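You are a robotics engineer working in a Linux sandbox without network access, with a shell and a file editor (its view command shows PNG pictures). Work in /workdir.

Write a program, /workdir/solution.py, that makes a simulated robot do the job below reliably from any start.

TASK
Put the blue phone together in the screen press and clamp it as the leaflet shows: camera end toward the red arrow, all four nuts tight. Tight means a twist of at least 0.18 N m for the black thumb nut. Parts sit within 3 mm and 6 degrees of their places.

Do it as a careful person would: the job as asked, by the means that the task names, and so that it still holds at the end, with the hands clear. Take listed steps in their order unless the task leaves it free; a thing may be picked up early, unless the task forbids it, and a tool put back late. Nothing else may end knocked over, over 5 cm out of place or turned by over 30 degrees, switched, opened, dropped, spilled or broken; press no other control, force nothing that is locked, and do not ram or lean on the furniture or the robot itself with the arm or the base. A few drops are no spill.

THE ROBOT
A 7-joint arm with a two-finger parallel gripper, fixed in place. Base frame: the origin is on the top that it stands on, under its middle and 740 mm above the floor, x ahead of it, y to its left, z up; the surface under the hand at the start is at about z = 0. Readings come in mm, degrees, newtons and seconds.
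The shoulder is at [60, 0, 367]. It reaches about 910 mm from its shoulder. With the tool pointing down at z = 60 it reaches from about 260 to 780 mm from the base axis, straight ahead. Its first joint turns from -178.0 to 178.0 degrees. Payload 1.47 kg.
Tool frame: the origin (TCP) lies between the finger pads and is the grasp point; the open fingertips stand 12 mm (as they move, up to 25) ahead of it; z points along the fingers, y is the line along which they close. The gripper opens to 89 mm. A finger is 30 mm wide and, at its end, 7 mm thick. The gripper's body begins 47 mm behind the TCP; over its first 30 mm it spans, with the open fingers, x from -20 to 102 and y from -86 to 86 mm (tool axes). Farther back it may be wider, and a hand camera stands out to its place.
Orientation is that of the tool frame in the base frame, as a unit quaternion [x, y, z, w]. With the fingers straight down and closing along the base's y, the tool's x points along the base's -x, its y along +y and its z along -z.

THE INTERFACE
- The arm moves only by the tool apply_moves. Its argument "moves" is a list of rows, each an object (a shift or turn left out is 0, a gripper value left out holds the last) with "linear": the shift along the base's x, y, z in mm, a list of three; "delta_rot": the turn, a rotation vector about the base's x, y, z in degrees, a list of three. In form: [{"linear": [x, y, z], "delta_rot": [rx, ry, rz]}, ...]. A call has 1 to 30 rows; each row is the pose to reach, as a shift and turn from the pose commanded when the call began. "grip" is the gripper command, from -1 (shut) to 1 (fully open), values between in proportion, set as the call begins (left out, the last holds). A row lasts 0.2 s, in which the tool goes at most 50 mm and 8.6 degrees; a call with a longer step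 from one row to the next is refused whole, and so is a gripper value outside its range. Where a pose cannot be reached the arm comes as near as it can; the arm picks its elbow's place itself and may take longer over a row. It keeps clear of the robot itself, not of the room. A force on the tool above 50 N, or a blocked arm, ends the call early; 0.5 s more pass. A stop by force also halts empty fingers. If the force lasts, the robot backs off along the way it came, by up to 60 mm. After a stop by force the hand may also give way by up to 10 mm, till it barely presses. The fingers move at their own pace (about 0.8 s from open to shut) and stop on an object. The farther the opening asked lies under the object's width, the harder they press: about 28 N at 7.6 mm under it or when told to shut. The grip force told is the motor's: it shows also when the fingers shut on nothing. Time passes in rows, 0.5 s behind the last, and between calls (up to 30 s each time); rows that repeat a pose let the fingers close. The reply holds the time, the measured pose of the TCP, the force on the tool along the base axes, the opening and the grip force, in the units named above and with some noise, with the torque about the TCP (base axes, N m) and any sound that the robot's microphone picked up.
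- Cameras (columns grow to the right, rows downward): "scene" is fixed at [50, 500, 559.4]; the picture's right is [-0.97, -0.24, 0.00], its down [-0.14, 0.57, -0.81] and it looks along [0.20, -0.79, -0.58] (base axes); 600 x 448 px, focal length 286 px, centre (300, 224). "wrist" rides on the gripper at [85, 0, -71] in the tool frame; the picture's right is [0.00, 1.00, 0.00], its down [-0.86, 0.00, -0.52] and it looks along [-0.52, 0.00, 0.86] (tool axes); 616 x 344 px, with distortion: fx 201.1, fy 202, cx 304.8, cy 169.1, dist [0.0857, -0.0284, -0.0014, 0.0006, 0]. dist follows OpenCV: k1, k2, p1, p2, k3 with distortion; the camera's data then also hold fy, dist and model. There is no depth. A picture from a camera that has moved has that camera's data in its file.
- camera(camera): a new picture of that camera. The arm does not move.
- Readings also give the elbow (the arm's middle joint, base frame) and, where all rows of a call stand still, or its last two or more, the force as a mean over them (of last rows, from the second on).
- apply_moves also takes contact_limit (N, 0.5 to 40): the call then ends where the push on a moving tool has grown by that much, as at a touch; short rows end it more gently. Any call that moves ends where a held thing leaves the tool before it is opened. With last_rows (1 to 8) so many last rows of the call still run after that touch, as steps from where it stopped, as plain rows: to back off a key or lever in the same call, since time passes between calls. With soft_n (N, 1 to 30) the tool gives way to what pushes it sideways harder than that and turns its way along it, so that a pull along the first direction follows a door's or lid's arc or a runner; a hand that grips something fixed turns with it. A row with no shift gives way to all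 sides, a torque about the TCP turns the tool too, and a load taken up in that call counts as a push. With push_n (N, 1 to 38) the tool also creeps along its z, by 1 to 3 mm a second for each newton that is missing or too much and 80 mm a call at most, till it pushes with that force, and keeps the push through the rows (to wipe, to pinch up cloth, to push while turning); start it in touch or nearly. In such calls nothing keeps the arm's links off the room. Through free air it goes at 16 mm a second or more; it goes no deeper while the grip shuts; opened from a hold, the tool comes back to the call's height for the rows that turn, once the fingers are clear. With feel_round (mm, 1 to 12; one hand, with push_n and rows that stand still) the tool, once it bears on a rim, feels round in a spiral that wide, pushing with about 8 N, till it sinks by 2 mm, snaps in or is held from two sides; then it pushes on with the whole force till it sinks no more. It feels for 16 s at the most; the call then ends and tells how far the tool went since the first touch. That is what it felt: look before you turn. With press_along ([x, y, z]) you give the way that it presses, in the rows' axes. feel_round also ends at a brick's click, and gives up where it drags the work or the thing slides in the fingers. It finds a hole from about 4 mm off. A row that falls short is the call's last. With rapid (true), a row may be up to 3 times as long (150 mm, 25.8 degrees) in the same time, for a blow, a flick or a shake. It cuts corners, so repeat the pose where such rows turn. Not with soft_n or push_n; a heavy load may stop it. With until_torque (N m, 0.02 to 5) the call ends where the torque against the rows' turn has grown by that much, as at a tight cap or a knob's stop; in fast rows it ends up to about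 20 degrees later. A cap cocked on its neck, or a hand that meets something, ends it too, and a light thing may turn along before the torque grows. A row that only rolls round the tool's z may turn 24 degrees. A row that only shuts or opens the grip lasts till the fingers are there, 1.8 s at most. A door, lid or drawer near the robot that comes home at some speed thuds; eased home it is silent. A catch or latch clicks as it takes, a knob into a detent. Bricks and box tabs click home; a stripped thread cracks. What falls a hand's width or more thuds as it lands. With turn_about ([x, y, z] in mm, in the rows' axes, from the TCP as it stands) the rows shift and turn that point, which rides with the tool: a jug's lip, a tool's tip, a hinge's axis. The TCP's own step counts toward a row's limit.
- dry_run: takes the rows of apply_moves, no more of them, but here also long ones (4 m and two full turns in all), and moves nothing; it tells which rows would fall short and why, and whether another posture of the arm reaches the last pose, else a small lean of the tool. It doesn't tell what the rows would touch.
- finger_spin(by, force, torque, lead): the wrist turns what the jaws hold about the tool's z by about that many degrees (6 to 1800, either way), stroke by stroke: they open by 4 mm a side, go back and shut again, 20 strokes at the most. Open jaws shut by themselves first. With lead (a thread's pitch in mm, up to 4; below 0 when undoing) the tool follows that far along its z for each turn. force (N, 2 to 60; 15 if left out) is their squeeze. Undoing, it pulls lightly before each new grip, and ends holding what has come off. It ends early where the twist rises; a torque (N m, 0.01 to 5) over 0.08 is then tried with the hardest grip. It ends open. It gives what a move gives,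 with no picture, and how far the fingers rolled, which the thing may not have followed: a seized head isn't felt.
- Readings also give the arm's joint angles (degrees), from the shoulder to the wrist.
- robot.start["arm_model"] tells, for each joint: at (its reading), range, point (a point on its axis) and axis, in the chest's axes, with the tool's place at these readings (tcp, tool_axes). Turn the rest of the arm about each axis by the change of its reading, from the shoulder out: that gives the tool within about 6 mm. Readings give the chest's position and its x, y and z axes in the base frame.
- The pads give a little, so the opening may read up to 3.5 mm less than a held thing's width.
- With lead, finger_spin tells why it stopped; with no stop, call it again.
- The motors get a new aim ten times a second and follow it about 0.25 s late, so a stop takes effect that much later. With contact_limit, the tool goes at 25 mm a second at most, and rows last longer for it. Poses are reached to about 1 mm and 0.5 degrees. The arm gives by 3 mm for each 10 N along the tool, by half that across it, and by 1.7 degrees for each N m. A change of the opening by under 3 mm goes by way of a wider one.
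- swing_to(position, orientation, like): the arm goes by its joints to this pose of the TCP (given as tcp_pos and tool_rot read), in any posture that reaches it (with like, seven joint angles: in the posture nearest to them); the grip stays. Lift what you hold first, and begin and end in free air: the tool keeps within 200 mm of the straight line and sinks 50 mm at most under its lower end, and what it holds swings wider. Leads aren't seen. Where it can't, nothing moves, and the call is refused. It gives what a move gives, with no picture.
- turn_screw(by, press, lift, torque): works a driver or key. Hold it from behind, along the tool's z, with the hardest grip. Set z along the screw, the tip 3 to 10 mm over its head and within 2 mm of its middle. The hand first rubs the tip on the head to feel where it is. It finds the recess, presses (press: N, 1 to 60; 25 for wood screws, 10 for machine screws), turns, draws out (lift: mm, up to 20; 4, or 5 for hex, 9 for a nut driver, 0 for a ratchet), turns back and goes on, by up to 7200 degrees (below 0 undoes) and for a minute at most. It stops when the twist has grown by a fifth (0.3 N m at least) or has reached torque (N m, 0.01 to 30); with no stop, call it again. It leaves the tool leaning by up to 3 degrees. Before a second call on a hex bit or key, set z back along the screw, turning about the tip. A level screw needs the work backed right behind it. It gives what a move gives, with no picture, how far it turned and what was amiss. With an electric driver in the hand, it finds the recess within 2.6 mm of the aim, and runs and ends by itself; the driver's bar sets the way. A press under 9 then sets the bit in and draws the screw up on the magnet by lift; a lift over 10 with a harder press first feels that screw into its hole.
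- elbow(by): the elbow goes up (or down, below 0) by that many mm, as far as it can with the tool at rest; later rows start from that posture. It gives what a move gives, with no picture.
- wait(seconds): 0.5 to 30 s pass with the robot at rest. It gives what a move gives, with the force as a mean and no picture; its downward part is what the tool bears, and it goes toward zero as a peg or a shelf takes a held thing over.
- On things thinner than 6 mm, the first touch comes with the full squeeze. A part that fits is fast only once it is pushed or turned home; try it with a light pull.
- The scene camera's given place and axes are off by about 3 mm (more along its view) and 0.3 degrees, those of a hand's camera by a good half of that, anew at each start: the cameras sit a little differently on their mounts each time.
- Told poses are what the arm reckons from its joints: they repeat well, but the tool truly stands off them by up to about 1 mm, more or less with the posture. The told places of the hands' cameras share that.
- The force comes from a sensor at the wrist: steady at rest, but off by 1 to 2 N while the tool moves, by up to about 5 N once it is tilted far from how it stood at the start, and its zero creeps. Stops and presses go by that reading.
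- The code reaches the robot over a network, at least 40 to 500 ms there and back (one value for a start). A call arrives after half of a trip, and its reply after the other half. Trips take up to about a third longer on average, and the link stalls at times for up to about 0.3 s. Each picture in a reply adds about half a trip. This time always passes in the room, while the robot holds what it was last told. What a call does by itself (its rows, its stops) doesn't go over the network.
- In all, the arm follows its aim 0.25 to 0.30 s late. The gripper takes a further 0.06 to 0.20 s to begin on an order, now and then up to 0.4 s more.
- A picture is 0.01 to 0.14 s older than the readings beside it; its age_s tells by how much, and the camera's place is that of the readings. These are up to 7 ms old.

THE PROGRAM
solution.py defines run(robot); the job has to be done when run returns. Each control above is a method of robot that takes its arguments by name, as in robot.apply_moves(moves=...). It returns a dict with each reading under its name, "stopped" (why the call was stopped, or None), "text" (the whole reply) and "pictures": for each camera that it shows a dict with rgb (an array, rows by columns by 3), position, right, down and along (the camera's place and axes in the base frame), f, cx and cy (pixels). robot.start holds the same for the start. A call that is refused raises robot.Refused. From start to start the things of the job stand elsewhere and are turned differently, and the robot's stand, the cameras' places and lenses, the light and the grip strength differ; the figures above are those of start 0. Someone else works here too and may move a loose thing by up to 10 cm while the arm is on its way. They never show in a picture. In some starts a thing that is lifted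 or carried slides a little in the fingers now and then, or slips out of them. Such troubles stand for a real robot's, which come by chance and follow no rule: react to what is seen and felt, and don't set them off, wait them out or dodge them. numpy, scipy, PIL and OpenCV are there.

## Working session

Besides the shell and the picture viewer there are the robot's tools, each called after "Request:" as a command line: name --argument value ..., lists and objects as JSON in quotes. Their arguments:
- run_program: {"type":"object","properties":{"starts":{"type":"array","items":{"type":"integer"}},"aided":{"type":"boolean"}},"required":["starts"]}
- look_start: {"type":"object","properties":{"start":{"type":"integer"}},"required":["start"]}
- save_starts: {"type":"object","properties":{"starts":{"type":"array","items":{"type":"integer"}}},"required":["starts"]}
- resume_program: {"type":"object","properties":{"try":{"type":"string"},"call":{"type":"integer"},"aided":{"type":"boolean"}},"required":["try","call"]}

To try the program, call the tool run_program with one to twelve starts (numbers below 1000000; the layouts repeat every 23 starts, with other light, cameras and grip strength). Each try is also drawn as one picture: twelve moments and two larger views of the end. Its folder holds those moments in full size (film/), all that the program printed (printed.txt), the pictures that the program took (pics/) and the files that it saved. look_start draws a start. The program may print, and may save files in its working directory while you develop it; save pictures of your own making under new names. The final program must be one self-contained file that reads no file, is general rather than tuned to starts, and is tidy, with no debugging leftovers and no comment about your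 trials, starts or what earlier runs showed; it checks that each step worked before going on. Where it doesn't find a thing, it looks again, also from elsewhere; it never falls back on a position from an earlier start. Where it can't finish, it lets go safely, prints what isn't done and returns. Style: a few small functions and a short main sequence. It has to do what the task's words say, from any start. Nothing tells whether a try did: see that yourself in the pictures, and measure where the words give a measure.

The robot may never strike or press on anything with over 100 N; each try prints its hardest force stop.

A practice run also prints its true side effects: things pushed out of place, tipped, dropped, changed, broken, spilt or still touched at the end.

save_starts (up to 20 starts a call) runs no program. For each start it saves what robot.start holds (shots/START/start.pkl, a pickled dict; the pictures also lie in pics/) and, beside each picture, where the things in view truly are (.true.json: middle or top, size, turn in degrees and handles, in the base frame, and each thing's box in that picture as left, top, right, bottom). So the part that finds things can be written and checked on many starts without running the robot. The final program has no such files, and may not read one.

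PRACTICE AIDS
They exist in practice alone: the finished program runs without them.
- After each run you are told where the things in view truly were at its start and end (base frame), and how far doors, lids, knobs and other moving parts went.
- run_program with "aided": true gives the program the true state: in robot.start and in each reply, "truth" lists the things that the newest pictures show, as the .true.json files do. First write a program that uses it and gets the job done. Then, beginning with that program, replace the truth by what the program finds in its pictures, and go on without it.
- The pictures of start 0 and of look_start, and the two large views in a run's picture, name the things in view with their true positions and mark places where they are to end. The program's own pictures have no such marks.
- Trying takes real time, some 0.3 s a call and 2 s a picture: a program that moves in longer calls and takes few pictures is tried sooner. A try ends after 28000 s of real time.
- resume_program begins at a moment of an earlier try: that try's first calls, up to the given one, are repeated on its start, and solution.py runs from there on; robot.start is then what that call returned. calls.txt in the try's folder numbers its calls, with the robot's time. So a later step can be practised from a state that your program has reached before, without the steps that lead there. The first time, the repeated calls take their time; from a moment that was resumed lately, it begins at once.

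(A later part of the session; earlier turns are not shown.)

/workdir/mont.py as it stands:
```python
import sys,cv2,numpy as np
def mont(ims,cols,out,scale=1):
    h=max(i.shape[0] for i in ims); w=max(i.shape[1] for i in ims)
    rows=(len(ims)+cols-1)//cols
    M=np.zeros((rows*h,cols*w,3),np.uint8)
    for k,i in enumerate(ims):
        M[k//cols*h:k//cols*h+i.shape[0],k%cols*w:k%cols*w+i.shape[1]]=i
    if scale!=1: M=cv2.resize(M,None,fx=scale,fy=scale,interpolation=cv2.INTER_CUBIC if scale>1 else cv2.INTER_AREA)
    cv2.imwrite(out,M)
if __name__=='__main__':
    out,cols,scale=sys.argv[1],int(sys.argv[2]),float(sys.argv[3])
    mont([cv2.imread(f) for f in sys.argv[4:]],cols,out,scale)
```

```bash
cd /workdir; cat > dev.py <<'E'
import json,pickle,glob,os,numpy as np,cv2
from scipy.spatial.transform import Rotation as Rot
from mont import mont
np.set_printoptions(precision=2,suppress=True,linewidth=160)
def loadpic(f):
    p=json.load(open(f[:-4]+'.json'))
    for k in('position','right','down','along'): p[k]=np.array(p[k],float)
    p['rgb']=cv2.imread(f)[:,:,::-1].copy()
    return p
def K(p): return np.array([[p['f'],0,p['cx']],[0,p.get('fy',p['f']),p['cy']],[0,0,1]])
def RC(p): return np.array([p['right'],p['down'],p['along']])
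def proj(p,X):
    X=np.asarray(X,float); c=(X-p['position'])@RC(p).T
    z=np.maximum(c[...,2],1e-3); x=c[...,0]/z;y=c[...,1]/z
    k1,k2,p1,p2,k3=p.get('dist',[0]*5)
    r2=np.minimum(x*x+y*y,3.6); f=1+k1*r2+k2*r2*r2
    xd=x*f+2*p1*x*y+p2*(r2+2*x*x); yd=y*f+p1*(r2+2*y*y)+2*p2*x*y
    return np.stack([p['f']*xd+p['cx'],p.get('fy',p['f'])*yd+p['cy']],-1)
def ray(p,uv):
    uv=np.asarray(uv,float).reshape(-1,1,2)
    n=cv2.undistortPointsIter(uv,K(p),np.array(p.get('dist',[0]*5),float),None,None,(3,50,1e-6)).reshape(-1,2)
    return np.c_[n,np.ones(len(n))]@RC(p)
def onz(p,uv,z=0):
    d=ray(p,uv); return p['position']+d*((z-p['position'][2])/d[:,2:3])
def tri(ps,uvs):
    A=np.zeros((3,3));b=np.zeros(3)
    for p,uv in zip(ps,uvs):
        d=ray(p,uv)[0];d/=np.linalg.norm(d);M=np.eye(3)-np.outer(d,d);A+=M;b+=M@p['position']
    return np.linalg.solve(A,b)
def ortho(p,c,half,res,z=0,yaw=0):
    if np.isscalar(half): half=(half,half)
    u=np.arange(-half[0],half[0],res);v=np.arange(half[1],-half[1],-res)
    U,V=np.meshgrid(u,v);cs,sn=np.cos(np.radians(yaw)),np.sin(np.radians(yaw))
    X=np.stack([c[0]+cs*U-sn*V,c[1]+sn*U+cs*V,np.full(U.shape,z)],-1)
    m=proj(p,X).astype(np.float32)
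    return cv2.remap(np.ascontiguousarray(p['rgb'][:,:,::-1]),m[...,0],m[...,1],cv2.INTER_CUBIC)
def things(s):
    T={}
    for c in('scene','wrist'):
        for t in json.load(open(f'shots/{s}/pics/000_{c}.true.json'))['things']:
            T[(t['name'],tuple(t.get('centre',t.get('top',[]))))]=t
    return list(T.values())
E
python3 - <<'E'
from dev import *
w=loadpic('shots/11/pics/000_wrist.png');s=loadpic('shots/11/pics/000_scene.png')
print(onz(w,[(206,222),(384,222)]))
print(onz(s,[(308,155),(323,283)]))
for uv,y in (((380,66),-190),((433,250),-520)):
    d=ray(s,uv)[0]
    for z in(150,200,250,300): print(z,onz(s,uv,z))
print(pickle.load(open('shots/11/start.pkl','rb'))['text'])
for s in (0,23,46,1,24,47):
    print(s,[(t['name'].split()[-1],t['centre'],t['yaw']) for t in things(s)][4:11], loadpic(f'shots/{s}/pics/000_scene.png')['position'],pickle.load(open(f'shots/{s}/start.pkl','rb'))['tcp_pos'])
ims=[]
for s in range(23):
    p=loadpic(f'shots/{s}/pics/000_scene.png')
    o=ortho(p,(350,-100),(550,750),2.5)
    cv2.putText(o,str(s),(5,25),0,1,(0,255,255),2)
    for r in (260,780): cv2.circle(o,(80,260),int(r/2.5),(0,255,0),1)
    ims.append(o)
mont(ims[:12],4,'tmp/a.png');mont(ims[12:],4,'tmp/b.png')
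E
```

```text
[[ 493.03 -539.33    0.  ]
 [ 491.83 -109.97    0.  ]]
[[ 483.7  -178.32    0.  ]
 [ 470.33 -556.15    0.  ]]
150 [[696.34 -24.05 150.  ]]
200 [[670.31 -79.03 200.  ]]
250 [[ 644.28 -134.    250.  ]]
300 [[ 618.26 -188.98  300.  ]]
150 [[ 692.76 -537.43  150.  ]]
200 [[ 667.05 -547.32  200.  ]]
250 [[ 641.33 -557.2   250.  ]]
300 [[ 615.62 -567.09  300.  ]]
time_s: 0.0
tcp_pos: [213.2, -302.1, 286.9]
tool_rot: [-0.002, 1.0, 0.0, -0.001]
wrist_force: [0.0, 0.0, 0.0]
moment: [0.0, 0.0, 0.0]
opening: 88.9
finger_force: 0.1
joint angles: [-67.4, -23.0, 4.1, 146.3, 1.9, 56.7, 115.1]
elbow: [37.9, 62.9, 657.0]
chest position: [-0.1, 0.0, 367.0]
chest axes: [[1.0, 0.0004, 0.0], [-0.0004, 1.0, 0.0], [0.0, 0.0, 1.0]]
0 [('pad', [323.0, -252.0, 4.0], 44.0), ('pad', [369.0, -16.0, 4.0], -145.0), ('body', [574.0, -293.0, 4.0], 50.0), ('board', [769.0, -262.0, 7.0], -54.0), ('battery', [668.0, -218.0, 2.0], -36.0), ('screen', [670.0, -330.0, 10.0], 45.0), ('plate', [592.0, -35.0, 16.0], -58.0)] [ 50.  500.  559.4] [405.6, -254.5, 293.4]
23 [('pad', [323.0, -252.0, 4.0], 44.0), ('pad', [369.0, -16.0, 4.0], -145.0), ('body', [574.0, -293.0, 4.0], 50.0), ('board', [769.0, -262.0, 7.0], -54.0), ('battery', [668.0, -218.0, 2.0], -36.0), ('screen', [670.0, -330.0, 10.0], 45.0), ('plate', [592.0, -35.0, 16.0], -58.0)] [ 50.  500.  559.3] [456.4, 77.5, 316.8]
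46 [('pad', [323.0, -252.0, 4.0], 44.0), ('pad', [369.0, -16.0, 4.0], -145.0), ('body', [574.0, -293.0, 4.0], 50.0), ('board', [769.0, -262.0, 7.0], -54.0), ('battery', [668.0, -218.0, 2.0], -36.0), ('screen', [670.0, -330.0, 10.0], 45.0), ('plate', [592.0, -35.0, 16.0], -58.0)] [ 50.  500.  559.3] [362.5, -323.1, 289.4]
1 [('pad', [45.0, -247.0, 4.0], 65.0), ('pad', [284.0, -124.0, 4.0], 15.0), ('body', [5.0, -459.0, 4.0], 118.0), ('board', [309.0, -632.0, 11.0], -107.0), ('battery', [351.0, -557.0, 8.0], -91.0), ('screen', [113.0, -675.0, 7.0], -4.0), ('plate', [335.0, -410.0, 16.0], -90.0)] [  50.  -500.   719.3] [292.9, -237.5, 349.6]
24 [('pad', [45.0, -247.0, 4.0], 65.0), ('pad', [284.0, -124.0, 4.0], 15.0), ('body', [5.0, -459.0, 4.0], 118.0), ('board', [309.0, -632.0, 11.0], -107.0), ('battery', [351.0, -557.0, 8.0], -91.0), ('screen', [113.0, -675.0, 7.0], -4.0), ('plate', [335.0, -410.0, 16.0], -90.0)] [  50.  -500.   559.3] [259.5, -420.0, 348.2]
47 [('pad', [45.0, -247.0, 4.0], 65.0), ('pad', [284.0, -124.0, 4.0], 15.0), ('body', [5.0, -459.0, 4.0], 118.0), ('board', [309.0, -632.0, 11.0], -107.0), ('battery', [351.0, -557.0, 8.0], -91.0), ('screen', [113.0, -675.0, 7.0], -4.0), ('plate', [335.0, -410.0, 16.0], -90.0)] [  50.  -500.   559.3] [304.5, -282.0, 307.4]
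```

View /workdir/tmp/a.png

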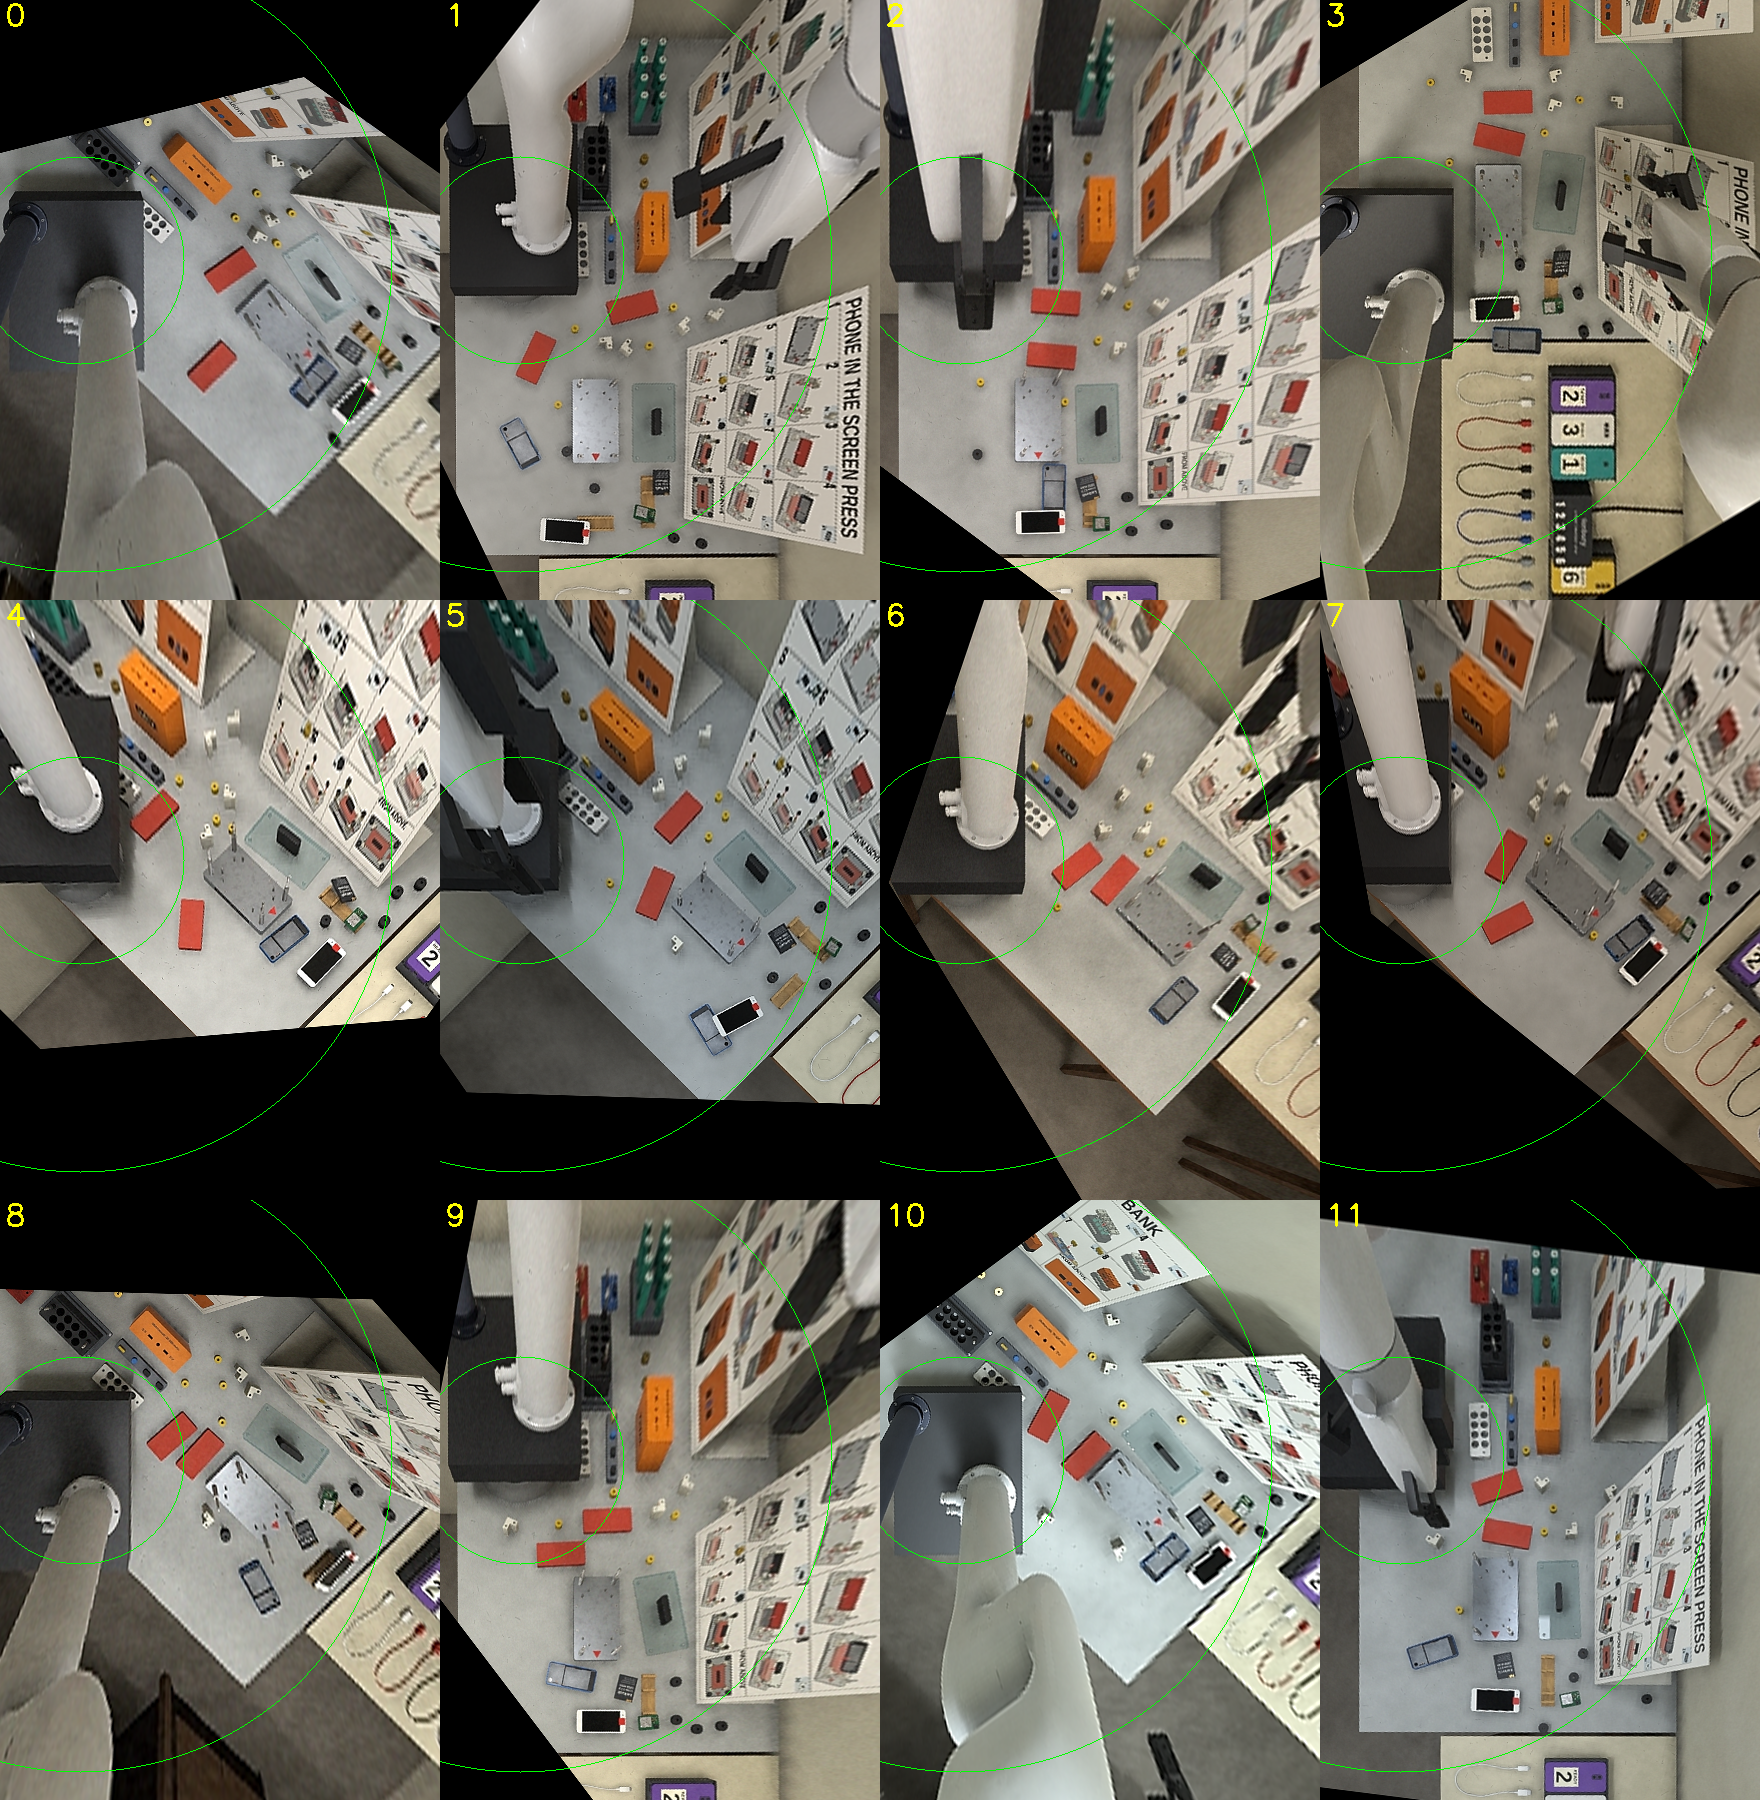

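```bash
cd /workdir; cat > base_probe.py <<'E'
import numpy as np, cv2, pickle
from scipy.spatial.transform import Rotation as Rot
np.set_printoptions(precision=2,suppress=True,linewidth=160)
def Rz(a): return Rot.from_euler('z',a,degrees=True).as_matrix()
def Ry(a): return Rot.from_euler('y',a,degrees=True).as_matrix()
def Rx(a): return Rot.from_euler('x',a,degrees=True).as_matrix()
DOWN=np.diag([-1.,1,-1])
CAM=np.array([85.,0,-71])
class Arm:
    def __init__(s,robot):
        s.r=robot; s.last=robot.start; s.p=np.array(robot.start['tcp_pos']); s.R=Rot.from_quat(robot.start['tool_rot']).as_matrix()
    def go(s,p,R=None,step=40,**kw):
        R=s.R if R is None else R
        p=np.array(p,float)
        d=p-s.p; rv=Rot.from_matrix(R@s.R.T).as_rotvec(degrees=True)
        n=int(max(1,np.ceil(np.linalg.norm(d)/step),np.ceil(np.linalg.norm(rv)/8)))
        assert n<=30
        rows=[dict(linear=list(d*(i+1)/n),delta_rot=list(rv*(i+1)/n)) for i in range(n)]
        s.last=s.r.apply_moves(moves=rows,**kw)
        s.p=p;s.R=R
        if s.last['stopped']:
            print('STOP',s.last['text'])
            s.p=np.array(s.last['tcp_pos']); s.R=Rot.from_quat(s.last['tool_rot']).as_matrix()
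        return s.last
    def pic(s,c='wrist'):
        return s.r.camera(camera=c)
E
cat base_probe.py > solution.py; cat >> solution.py <<'E'
def run(robot):
    a=Arm(robot)
    print(robot.start.keys())
    print(robot.start.get('truth'))
    r=a.go([250,-300,280],Ry(-34)@DOWN)
    print(r.keys(),r['text'],r['pictures'].keys())
    n=np.array([-.906,0,.423]);up=np.array([.423,0,.906])
    r=a.pic(); print(r['text'])
    for h in (250,170,100):
        for y in (-210,-310,-410,-510):
            c=np.array([485,y,0])+up*h+n*190
            R=Ry(-34 if h>120 else -20)@DOWN
            r=a.go(c-R@CAM,R)
            print(c-R@CAM,r['tcp_pos'])
            a.pic()
    a.go([250,-300,280],DOWN)
    for p in ([230,-380,150],[280,-380,100],[230,-300,100],[230,-460,100],[330,-540,100],[330,-620,80],[140,-480,60],[400,-130,80],[400,-360,100]):
        a.go(p,DOWN);r=a.pic()
    print(r.get('truth'))
E
```

```text
(no output)
```

Request:
run_program --starts '[11]' --aided true

```text
start 11: the program ran to its end; ended at 46 s after 45 calls; force stops 1, the hardest at 50 N; side effects: none; picture: runs/004_start11/film.png
truly, at the start (base frame, mm): cream corner block middle [356.0, -68.0, 11.0], turned -139.0 degrees; cream corner block middle [428.0, -185.0, 11.0], turned -86.0 degrees; cream corner block middle [528.0, -96.0, 11.0], turned 120.0 degrees; cream corner block middle [91.0, -209.0, 11.0], turned -121.0 degrees; red press pad middle [268.0, -189.0, 4.0], turned -10.0 degrees; red press pad middle [243.0, -72.0, 4.0], turned 19.0 degrees; blue phone body middle [82.0, -484.0, 4.0], turned -162.0 degrees; small main board middle [426.0, -602.0, 3.0], turned -78.0 degrees; slim black battery middle [261.0, -518.0, 2.0], turned -79.0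 degrees; white touch screen middle [240.0, -606.0, 10.0], turned -2.0 degrees; clear press plate middle [397.0, -354.0, 16.0], turned -88.0 degrees; yellow buffer middle [149.0, -380.0, 5.0], turned 36.0 degrees; yellow buffer middle [315.0, 17.0, 5.0], turned 91.0 degrees; yellow buffer middle [383.0, -126.0, 5.0], turned -124.0 degrees; yellow buffer middle [361.0, -184.0, 5.0], turned 13.0 degrees; black thumb nut middle [458.0, -488.0, 7.0], turned -88.0 degrees
truly, at the end (base frame, mm): cream corner block middle [356.0, -68.0, 11.0], turned -139.0 degrees; cream corner block middle [428.0, -185.0, 11.0], turned -86.0 degrees; cream corner block middle [528.0, -96.0, 11.0], turned 120.0 degrees; cream corner block middle [91.0, -209.0, 11.0], turned -121.0 degrees; red press pad middle [268.0, -189.0, 4.0], turned -10.0 degrees; red press pad middle [243.0, -72.0, 4.0], turned 19.0 degrees; blue phone body middle [82.0, -484.0, 4.0], turned -162.0 degrees; small main board middle [426.0, -602.0, 3.0], turned -78.0 degrees; slim black battery middle [261.0, -518.0, 2.0], turned -79.0 degrees; white touch screen middle [240.0, -606.0, 10.0], turned -2.0 degrees; clear press plate middle [397.0, -354.0, 16.0], turned -88.0 degrees; yellow buffer middle [149.0, -380.0, 5.0], turned 36.0 degrees; yellow buffer middle [383.0, -126.0, 5.0], turned -124.0 degrees; yellow buffer middle [361.0, -184.0, 5.0], turned 13.0 degrees; black thumb nut middle [458.0, -488.0, 7.0], turned -88.0 degrees; black thumb nut middle [617.0, -601.0, 7.0], turned 7.0 degrees
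 axes: [[1.0, 0.0, 0.0], [0.0, 1.0, 0.0], [0.0, 0.0, 1.0]]
stops so far: 1, the hardest at 50 N
stopped in row 4: the force on the tool passed its limit at 50 N (the readings are from after the stop); the commanded pose is now the measured one
[{'name': 'cream corner block', 'centre': [356.0, -68.0, 11.0], 'size': [28.0, 28.0, 22.0], 'yaw': -139.0, 'tilt': 0, 'foot_top_z': [0.0, 22.0]}, {'name': 'cream corner block', 'centre': [428.0, -185.0, 11.0], 'size': [28.0, 28.0, 22.0], 'yaw': -86.0, 'tilt': 0, 'foot_top_z': [0.0, 22.0]}, {'name': 'cream corner block', 'centre': [528.0, -96.0, 11.0], 'size': [28.0, 28.0, 22.0], 'yaw': 120.0, 'tilt': 0, 'foot_top_z': [0.0, 22.0]}, {'name': 'cream corner block', 'centre': [91.0, -209.0, 11.0], 'size': [28.0, 28.0, 22.0], 'yaw': -121.0, 'tilt': 0, 'foot_top_z': [0.0, 22.0]}, {'name': 'red press pad', 'centre': [268.0, -189.0, 4.0], 'size': [120.0, 57.0, 8.0], 'yaw': -10.0, 'tilt': 0, 'foot_top_z': [0.0, 8.0]}, {'name': 'red press pad', 'centre': [243.0, -72.0, 4.0], 'size': [120.0, 57.0, 8.0], 'yaw': 19.0, 'tilt': 0, 'foot_top_z': [0.0, 8.0]}, {'name': 'blue phone body', 'centre': [82.0, -484.0, 4.0], 'size': [120.0, 57.0, 8.0], 'yaw': -162.0, 'tilt': 0, 'foot_top_z': [0.0, 8.0]}, {'name': 'small main board', 'centre': [426.0, -602.0, 3.0], 'size': [36.0, 51.0, 5.0], 'yaw': -78.0, 'tilt': 0, 'foot_top_z': [0.0, 5.0]}, {'name': 'slim black battery', 'centre': [261.0, -518.0, 2.0], 'size': [62.0, 46.0, 5.0], 'yaw': -79.0, 'tilt': 0, 'foot_top_z': [0.0, 5.0]}, {'name': 'white touch screen', 'centre': [240.0, -606.0, 10.0], 'size': [120.0, 57.0, 2.0], 'yaw': -2.0, 'tilt': 0, 'foot_top_z': [9.0, 12.0]}, {'name': 'clear press plate', 'centre': [397.0, -354.0, 16.0], 'size': [194.0, 104.0, 32.0], 'yaw': -88.0, 'tilt': 0, 'foot_top_z': [0.0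, 32.0]}, {'name': 'yellow buffer', 'centre': [149.0, -380.0, 5.0], 'size': [18.0, 18.0, 9.0], 'yaw': 36.0, 'tilt': 0, 'foot_top_z': [0.0, 9.0]}, {'name': 'yellow buffer', 'centre': [383.0, -126.0, 5.0], 'size': [18.0, 18.0, 9.0], 'yaw': -124.0, 'tilt': 0, 'foot_top_z': [0.0, 9.0]}, {'name': 'yellow buffer', 'centre': [361.0, -184.0, 5.0], 'size': [18.0, 18.0, 9.0], 'yaw': 13.0, 'tilt': 0, 'foot_top_z': [0.0, 9.0]}, {'name': 'black thumb nut', 'centre': [458.0, -488.0, 7.0], 'size': [26.0, 26.0, 14.0], 'yaw': -88.0, 'tilt': 0, 'foot_top_z': [0.0, 14.0]}, {'name': 'black thumb nut', 'centre': [617.0, -601.0, 7.0], 'size': [26.0, 26.0, 14.0], 'yaw': 7.0, 'tilt': 0, 'foot_top_z': [0.0, 14.0]}]
```

```bash
cd /workdir; ls runs/004_start11 runs/004_start11/pics | head -60; cut -c1-250 runs/004_start11/printed.txt; head -5 runs/004_start11/calls.txt | cut -c1-300
```

```text
runs/004_start11:
calls.txt
film
film.png
pics
printed.txt
solution.py

runs/004_start11/pics:
000_scene.json
000_scene.png
000_wrist.json
000_wrist.png
002_wrist.json
002_wrist.png
004_wrist.json
004_wrist.png
007_wrist.json
007_wrist.png
009_wrist.json
009_wrist.png
012_wrist.json
012_wrist.png
014_wrist.json
014_wrist.png
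017_wrist.json
017_wrist.png
019_wrist.json
019_wrist.png
021_wrist.json
021_wrist.png
024_wrist.json
024_wrist.png
026_wrist.json
026_wrist.png
028_wrist.json
028_wrist.png
030_wrist.json
030_wrist.png
034_wrist.json
034_wrist.png
036_wrist.json
036_wrist.png
038_wrist.json
038_wrist.png
041_wrist.json
041_wrist.png
043_wrist.json
043_wrist.png
045_wrist.json
045_wrist.png
048_wrist.json
048_wrist.png
050_wrist.json
050_wrist.png
052_wrist.json
052_wrist.png
dict_keys(['stopped', 'text', 'time_s', 'tcp_pos', 'tool_rot', 'wrist_force', 'moment', 'opening', 'finger_force', 'joint angles', 'elbow', 'chest position', 'chest axes', 'truth', 'pictures', 'arm_model'])
[{'name': 'cream corner block', 'centre': [356.0, -68.0, 11.0], 'size': [28.0, 28.0, 22.0], 'yaw': -139.0, 'tilt': 0, 'foot_top_z': [0.0, 22.0]}, {'name': 'cream corner block', 'centre': [428.0, -185.0, 11.0], 'size': [28.0, 28.0, 22.0], 'yaw': -86.0
dict_keys(['stopped', 'text', 'time_s', 'tcp_pos', 'tool_rot', 'wrist_force', 'moment', 'opening', 'finger_force', 'joint angles', 'elbow', "joints allow a turn about the tool's z of", 'chest position', 'chest axes', 'truth', 'pictures']) time_s: 1.6
tcp_pos: [249.4, -300.4, 280.0]
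tool_rot: [0.0, 0.956, 0.0, 0.293]
wrist_force: [-0.2, 0.0, -0.3]
moment: [-0.01, -0.05, 0.01]
opening: 88.9
finger_force: 0.1
joint angles: [-55.8, -26.5, -17.2, 155.9, 36.6, 44.4, 82.5]
elbow: [-1.0, 61.9, 652.0]
joints allow a turn about the tool's z of: [100.0, -330.0]
chest position: [-0.1, 0.0, 367.0]
chest axes: [[1.0, 0.0, 0.0], [0.0, 1.0, 0.0], [0.0, 0.0, 1.0]] dict_keys([])
taken
[ 528.78 -210.    295.54] [528.1, -210.4, 295.2]
[ 528.78 -310.    295.54] [529.1, -309.2, 295.5]
[ 528.78 -410.    295.54] [529.1, -410.0, 295.3]
[ 528.78 -510.    295.54] [529.1, -509.2, 295.8]
[ 494.94 -210.    223.06] [495.2, -210.5, 222.8]
[ 494.94 -310.    223.06] [495.1, -309.5, 222.8]
[ 494.94 -410.    223.06] [495.1, -410.0, 222.6]
[ 494.94 -510.    223.06] [495.6, -510.6, 223.1]
[ 459.32 -210.    133.32] [459.9, -209.0, 133.5]
[ 459.32 -310.    133.32] [459.9, -310.2, 132.9]
[ 459.32 -410.    133.32] [460.0, -410.1, 133.2]
[ 459.32 -510.    133.32] [459.3, -510.6, 133.4]
STOP time_s: 43.3
tcp_pos: [201.6, -399.0, 64.7]
tool_rot: [-0.001, 1.0, 0.0, 0.0]
wrist_force: [0.0, -2.5, -0.9]
moment: [0.1, 0.0, 0.0]
opening: 88.9
finger_force: 0.5
joint angles: [-51.9, 25.3, -15.7, 137.2, 20.5, 19.4, 94.4]
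elbow: [154.1, -143.0, 609.8]
joints allow a turn about the tool's z of: [110.0, -330.0]
chest position: [-0.1, 0.0, 367.0]
chest axes: [[1.0, 0.0, 0.0], [0.0, 1.0, 0.0], [0.0, 0.0, 1.0]]
stops so far: 1, the hardest at 50 N
stopped in row 4: the force on the tool passed its limit at 50 N (the readings are from after the stop); the commanded pose is now the measured one
[{'name': 'cream corner block', 'centre': [356.0, -68.0, 11.0], 'size': [28.0, 28.0, 22.0], 'yaw': -139.0, 'tilt': 0, 'foot_top_z': [0.0, 22.0]}, {'name': 'cream corner block', 'centre': [428.0, -185.0, 11.0], 'size': [28.0, 28.0, 22.0], 'yaw': -86.0
1 1.6 s apply_moves
2 1.8 s camera
3 5.0 s apply_moves
4 5.1 s camera
5 7.3 s apply_moves
```

View /workdir/runs/004_start11/film.png

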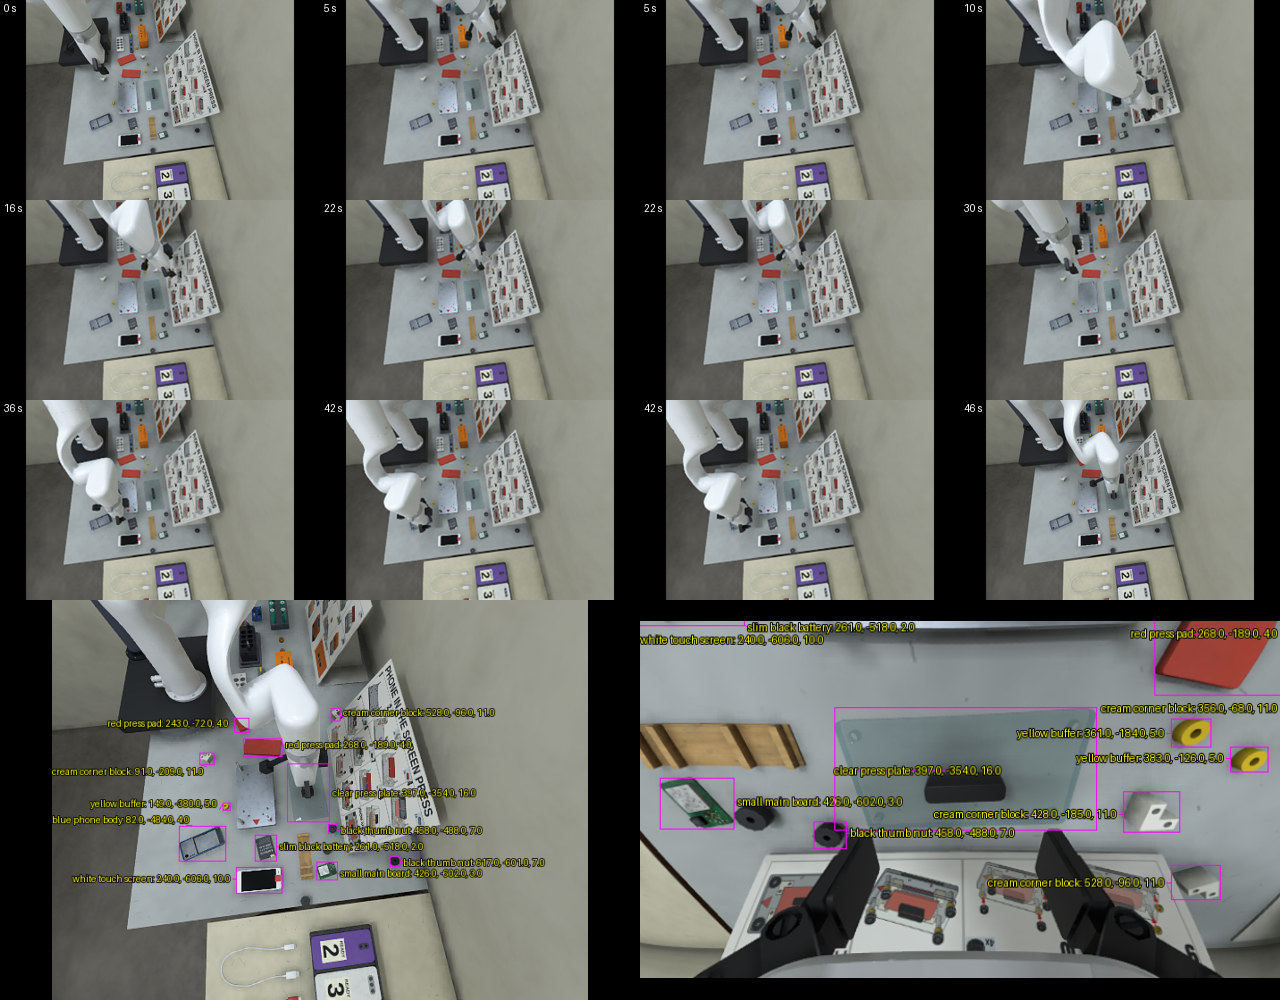

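```bash
cd /workdir; python3 - <<'E'
from dev import *
fs=sorted(glob.glob('runs/004_start11/pics/*_wrist.png'))
ims=[cv2.imread(f)[::-1,::-1] for f in fs]
mont(ims[2:14],3,'tmp/a.png')
mont([cv2.imread(f) for f in fs[14:]],3,'tmp/b.png')
E
```

```text
(no output)
```

View /workdir/tmp/a.png

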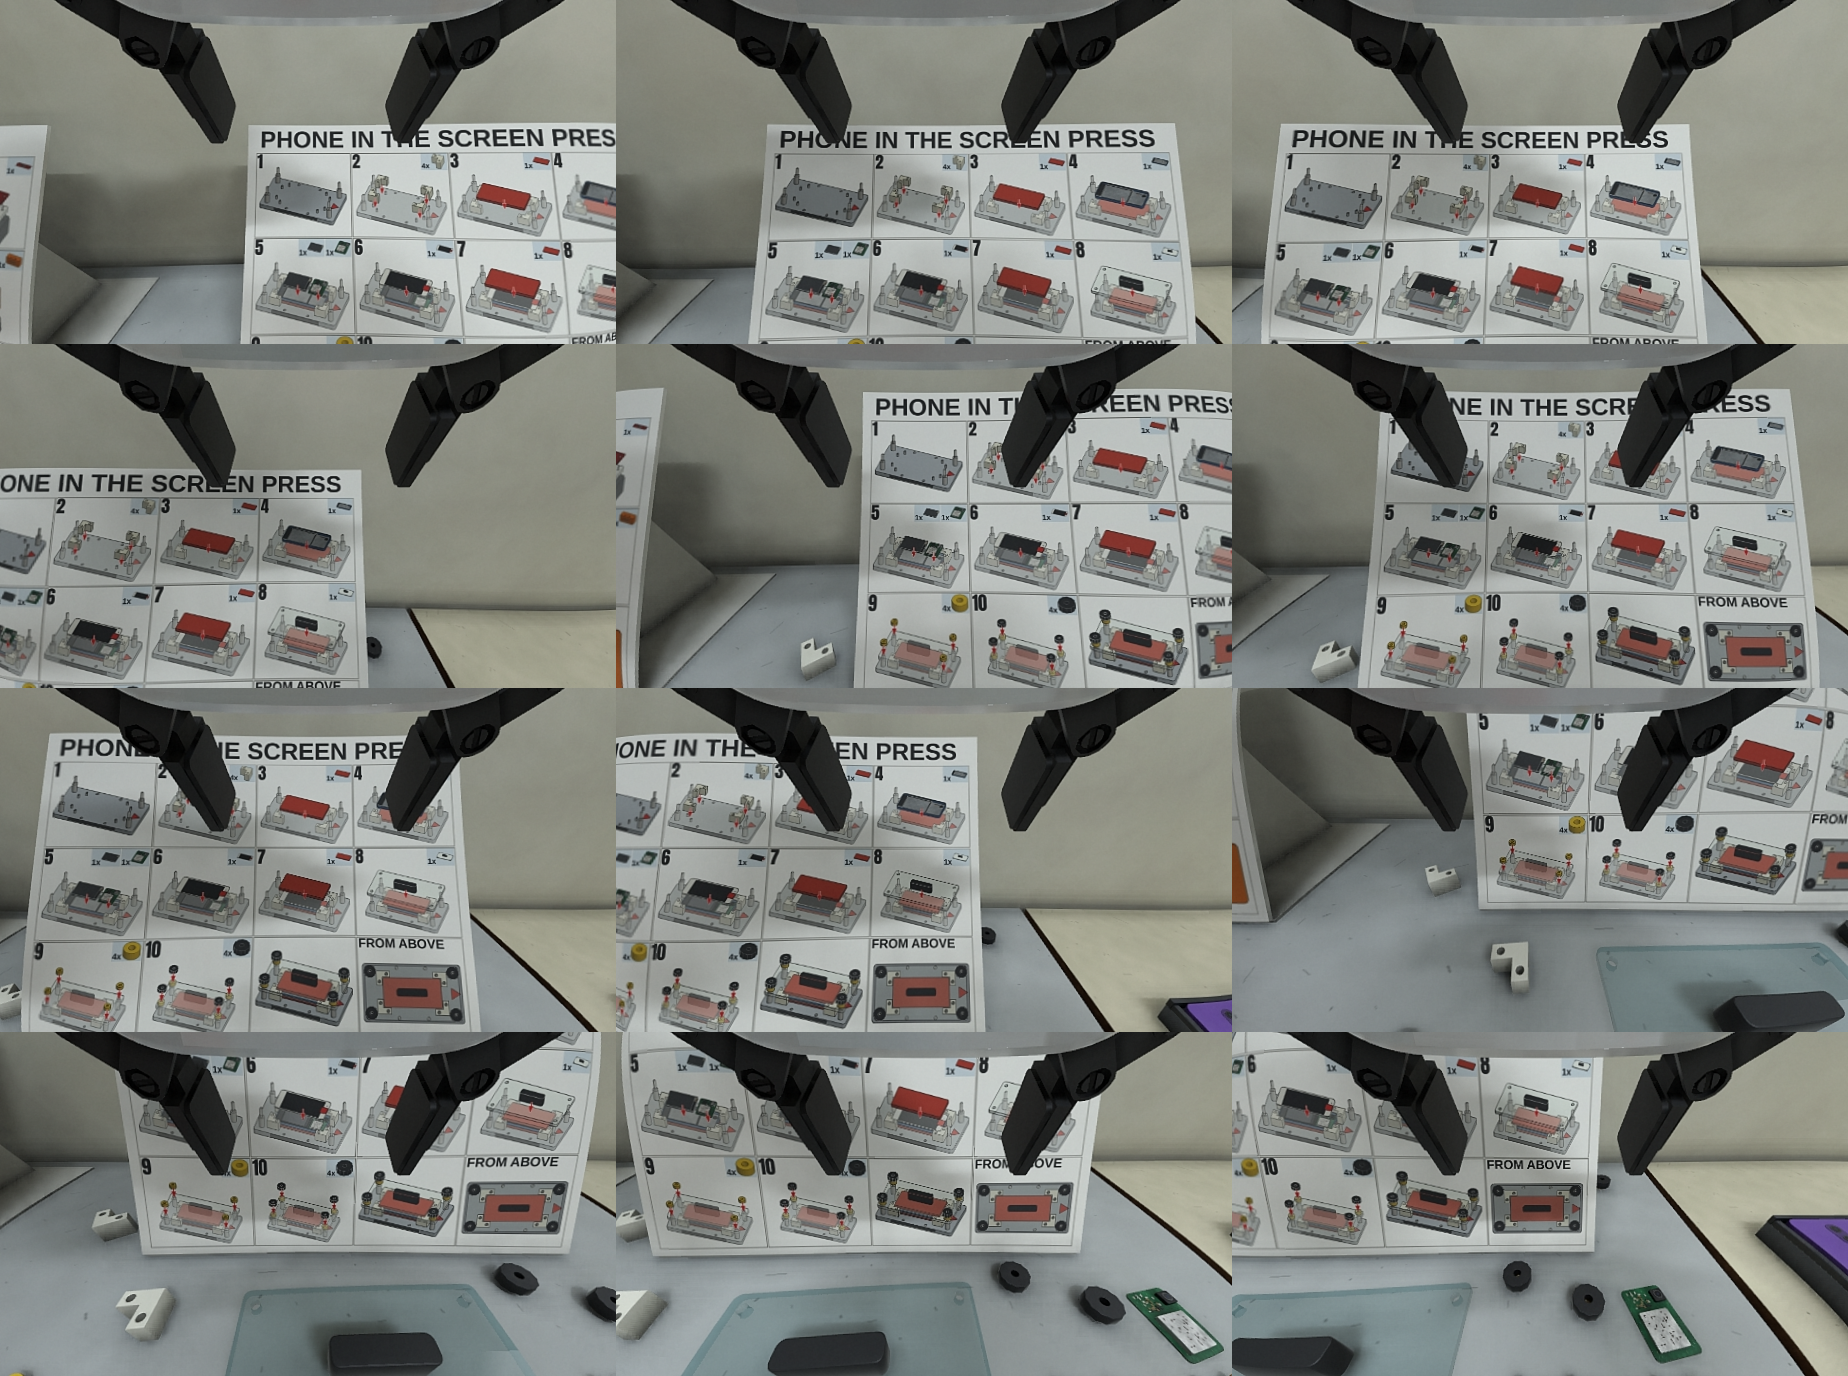

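View /workdir/tmp/b.png

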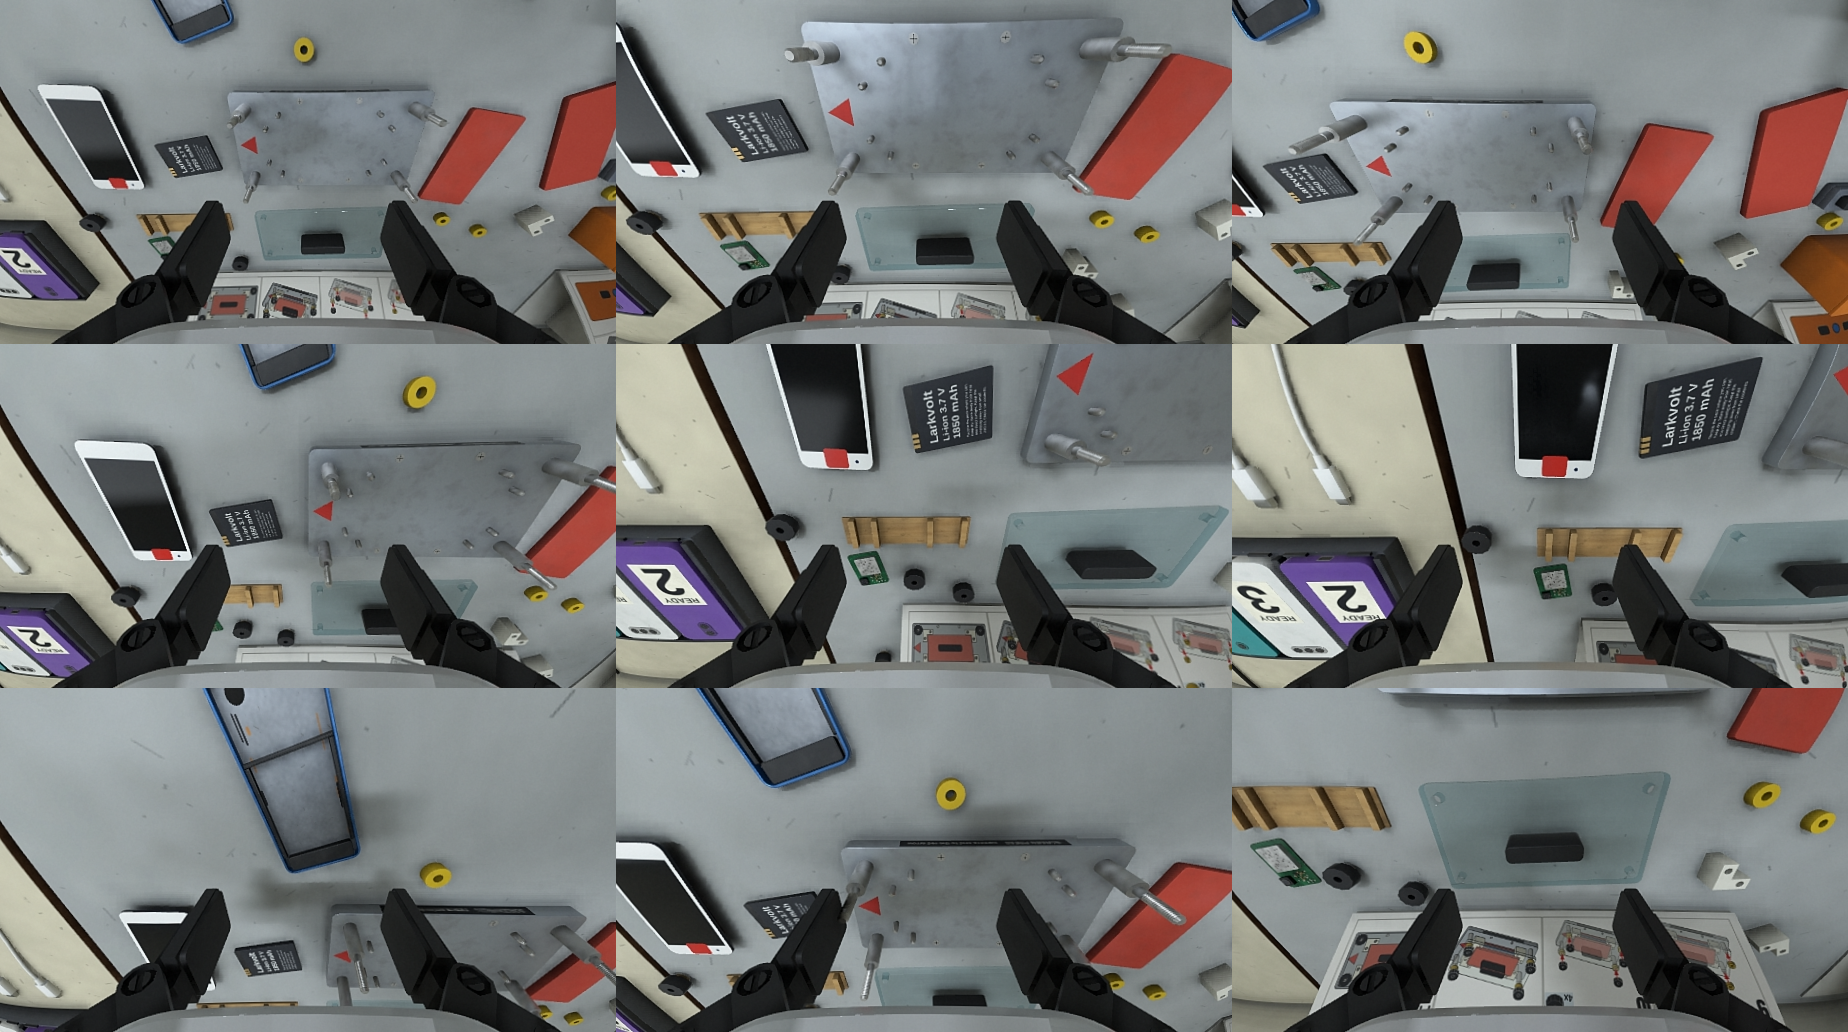

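```bash
cd /workdir; python3 - <<'E'
from dev import *
fs=sorted(glob.glob('runs/004_start11/pics/*_wrist.png'))
P=[loadpic(f) for f in fs[2:14]]
def uv(x,y): 
    k=y//344*3+x//616
    return P[k],(615-x%616,343-y%344)
def T(*a):
    q=[uv(*b) for b in a]; return tri([x[0] for x in q],[x[1] for x in q])
print('TL',T((248,125),(768,124),(1281,125),(863,392),(49,733)))
print('TR',T((1175,123),(1689,124),(361,470),(1790,389),(977,737)))
print('BL',T((1478,909),(141,1254),(652,1256)))
print('BR',T((570,1254),(1080,1253),(1594,1251)))
E
```

```text
TL [ 638.07 -144.51  261.91]
TR [ 638.97 -564.72  262.47]
BL [ 488.04 -143.77    1.93]
BR [ 488.12 -564.26    3.6 ]
```

```bash
cd /workdir; cat base_probe.py > solution.py; cat >> solution.py <<'E'
def run(robot):
    a=Arm(robot)
    R=Ry(-60)@DOWN
    r=a.go([450,-300,330],R)
    n=np.array([-.866,0,.5]);up=np.array([.5,0,.866])
    for h in (195,110):
        for y in (-204,-304,-404,-504):
            c=np.array([488,y,2])+up*h+n*100
            r=a.go(c-R@CAM,R)
            a.pic()
    a.go([450,-400,300],R)
    a.go([250,-380,200],DOWN)
    for yaw in (0,-90,-180):
        R=Rz(yaw)@DOWN
        for c in ([235,-310,0],[235,-380,0],[235,-450,0]):
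            p=np.array(c)+Rz(yaw)@[35,0,100]
            a.go(p,R);a.pic()
    a.go([150,-380,200],DOWN)
    R=Ry(-25)@DOWN
    a.go([130,-375,100],R)
    a.go([140,-375,55],R);a.pic()
    a.go([150,-380,200],DOWN)
    for c,yaw,z in (([82,-484,0],-72,40),([240,-606,0],-92,45),([261,-530,0],0,40),([426,-602,0],-30,40),([356,-68,0],0,50),([149,-380,0],-90,100)):
        R=Rz(yaw)@DOWN
        p=np.array(c)+Rz(yaw)@[50,0,z]
        a.go([p[0],p[1],130],R);a.go(p,R);a.pic();a.go(p+Rz(yaw)@[-30,0,0],R);a.pic();a.go([p[0],p[1],130],R)
E
```

```text
(no output)
```

Request:
run_program --starts '[11]' --aided true

```text
start 11: the program ran to its end; ended at 89 s after 78 calls; force stops 0; side effects: none; picture: runs/005_start11/film.png
truly, at the start (base frame, mm): cream corner block middle [356.0, -68.0, 11.0], turned -139.0 degrees; cream corner block middle [428.0, -185.0, 11.0], turned -86.0 degrees; cream corner block middle [528.0, -96.0, 11.0], turned 120.0 degrees; cream corner block middle [91.0, -209.0, 11.0], turned -121.0 degrees; red press pad middle [268.0, -189.0, 4.0], turned -10.0 degrees; red press pad middle [243.0, -72.0, 4.0], turned 19.0 degrees; blue phone body middle [82.0, -484.0, 4.0], turned -162.0 degrees; small main board middle [426.0, -602.0, 3.0], turned -78.0 degrees; slim black battery middle [261.0, -518.0, 2.0], turned -79.0 degrees; white touch screen middle [240.0, -606.0, 10.0], turned -2.0 degrees; clear press plate middle [397.0, -354.0, 16.0], turned -88.0 degrees; yellow buffer middle [149.0, -380.0, 5.0], turned 36.0 degrees; yellow buffer middle [315.0, 17.0, 5.0], turned 91.0 degrees; yellow buffer middle [383.0, -126.0, 5.0], turned -124.0 degrees; yellow buffer middle [361.0, -184.0, 5.0], turned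 13.0 degrees; black thumb nut middle [458.0, -488.0, 7.0], turned -88.0 degrees
truly, at the end (base frame, mm): cream corner block middle [356.0, -68.0, 11.0], turned -139.0 degrees; cream corner block middle [428.0, -185.0, 11.0], turned -86.0 degrees; cream corner block middle [528.0, -96.0, 11.0], turned 120.0 degrees; cream corner block middle [91.0, -209.0, 11.0], turned -121.0 degrees; red press pad middle [268.0, -189.0, 4.0], turned -10.0 degrees; red press pad middle [243.0, -72.0, 4.0], turned 19.0 degrees; blue phone body middle [82.0, -484.0, 4.0], turned -162.0 degrees; small main board middle [426.0, -602.0, 3.0], turned -78.0 degrees; slim black battery middle [261.0, -518.0, 2.0], turned -79.0 degrees; white touch screen middle [240.0, -606.0, 10.0], turned -2.0 degrees; clear press plate middle [397.0, -354.0, 16.0], turned -88.0 degrees; yellow buffer middle [149.0, -380.0, 5.0], turned 36.0 degrees; yellow buffer middle [315.0, 17.0, 5.0], turned 91.0 degrees; yellow buffer middle [383.0, -126.0, 5.0], turned -124.0 degrees; yellow buffer middle [361.0, -184.0, 5.0], turned 13.0 degrees; black thumb nut middle [458.0, -488.0, 7.0], turned -88.0 degrees
```

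```bash
cd /workdir; python3 - <<'E'
from dev import *
fs=sorted(glob.glob('runs/005_start11/pics/*_wrist.png'))[1:]
print(len(fs))
P=[loadpic(f) for f in fs]
up=np.array([.5,0,.866])
ims=[]
for k,p in enumerate(P[:8]):
    h=(222,137)[k//4];y=(-204,-304,-404,-504)[k%4]
    U,V=np.meshgrid(np.arange(-55,55,.2),np.arange(45,-45,-.2))
    X=np.array([488,y,2])+up*(h+V[...,None])-U[...,None]*np.array([0,1,0])
    m=proj(p,X).astype(np.float32)
    ims.append(cv2.remap(p['rgb'][:,:,::-1].copy(),m[...,0],m[...,1],cv2.INTER_CUBIC))
mont(ims[1:7],3,'tmp/a.png')
mont([cv2.imread(f) for f in fs[8:17]],3,'tmp/b.png')
mont([cv2.imread(f) for f in fs[17:]],3,'tmp/c.png')
E
```

```text
30
```

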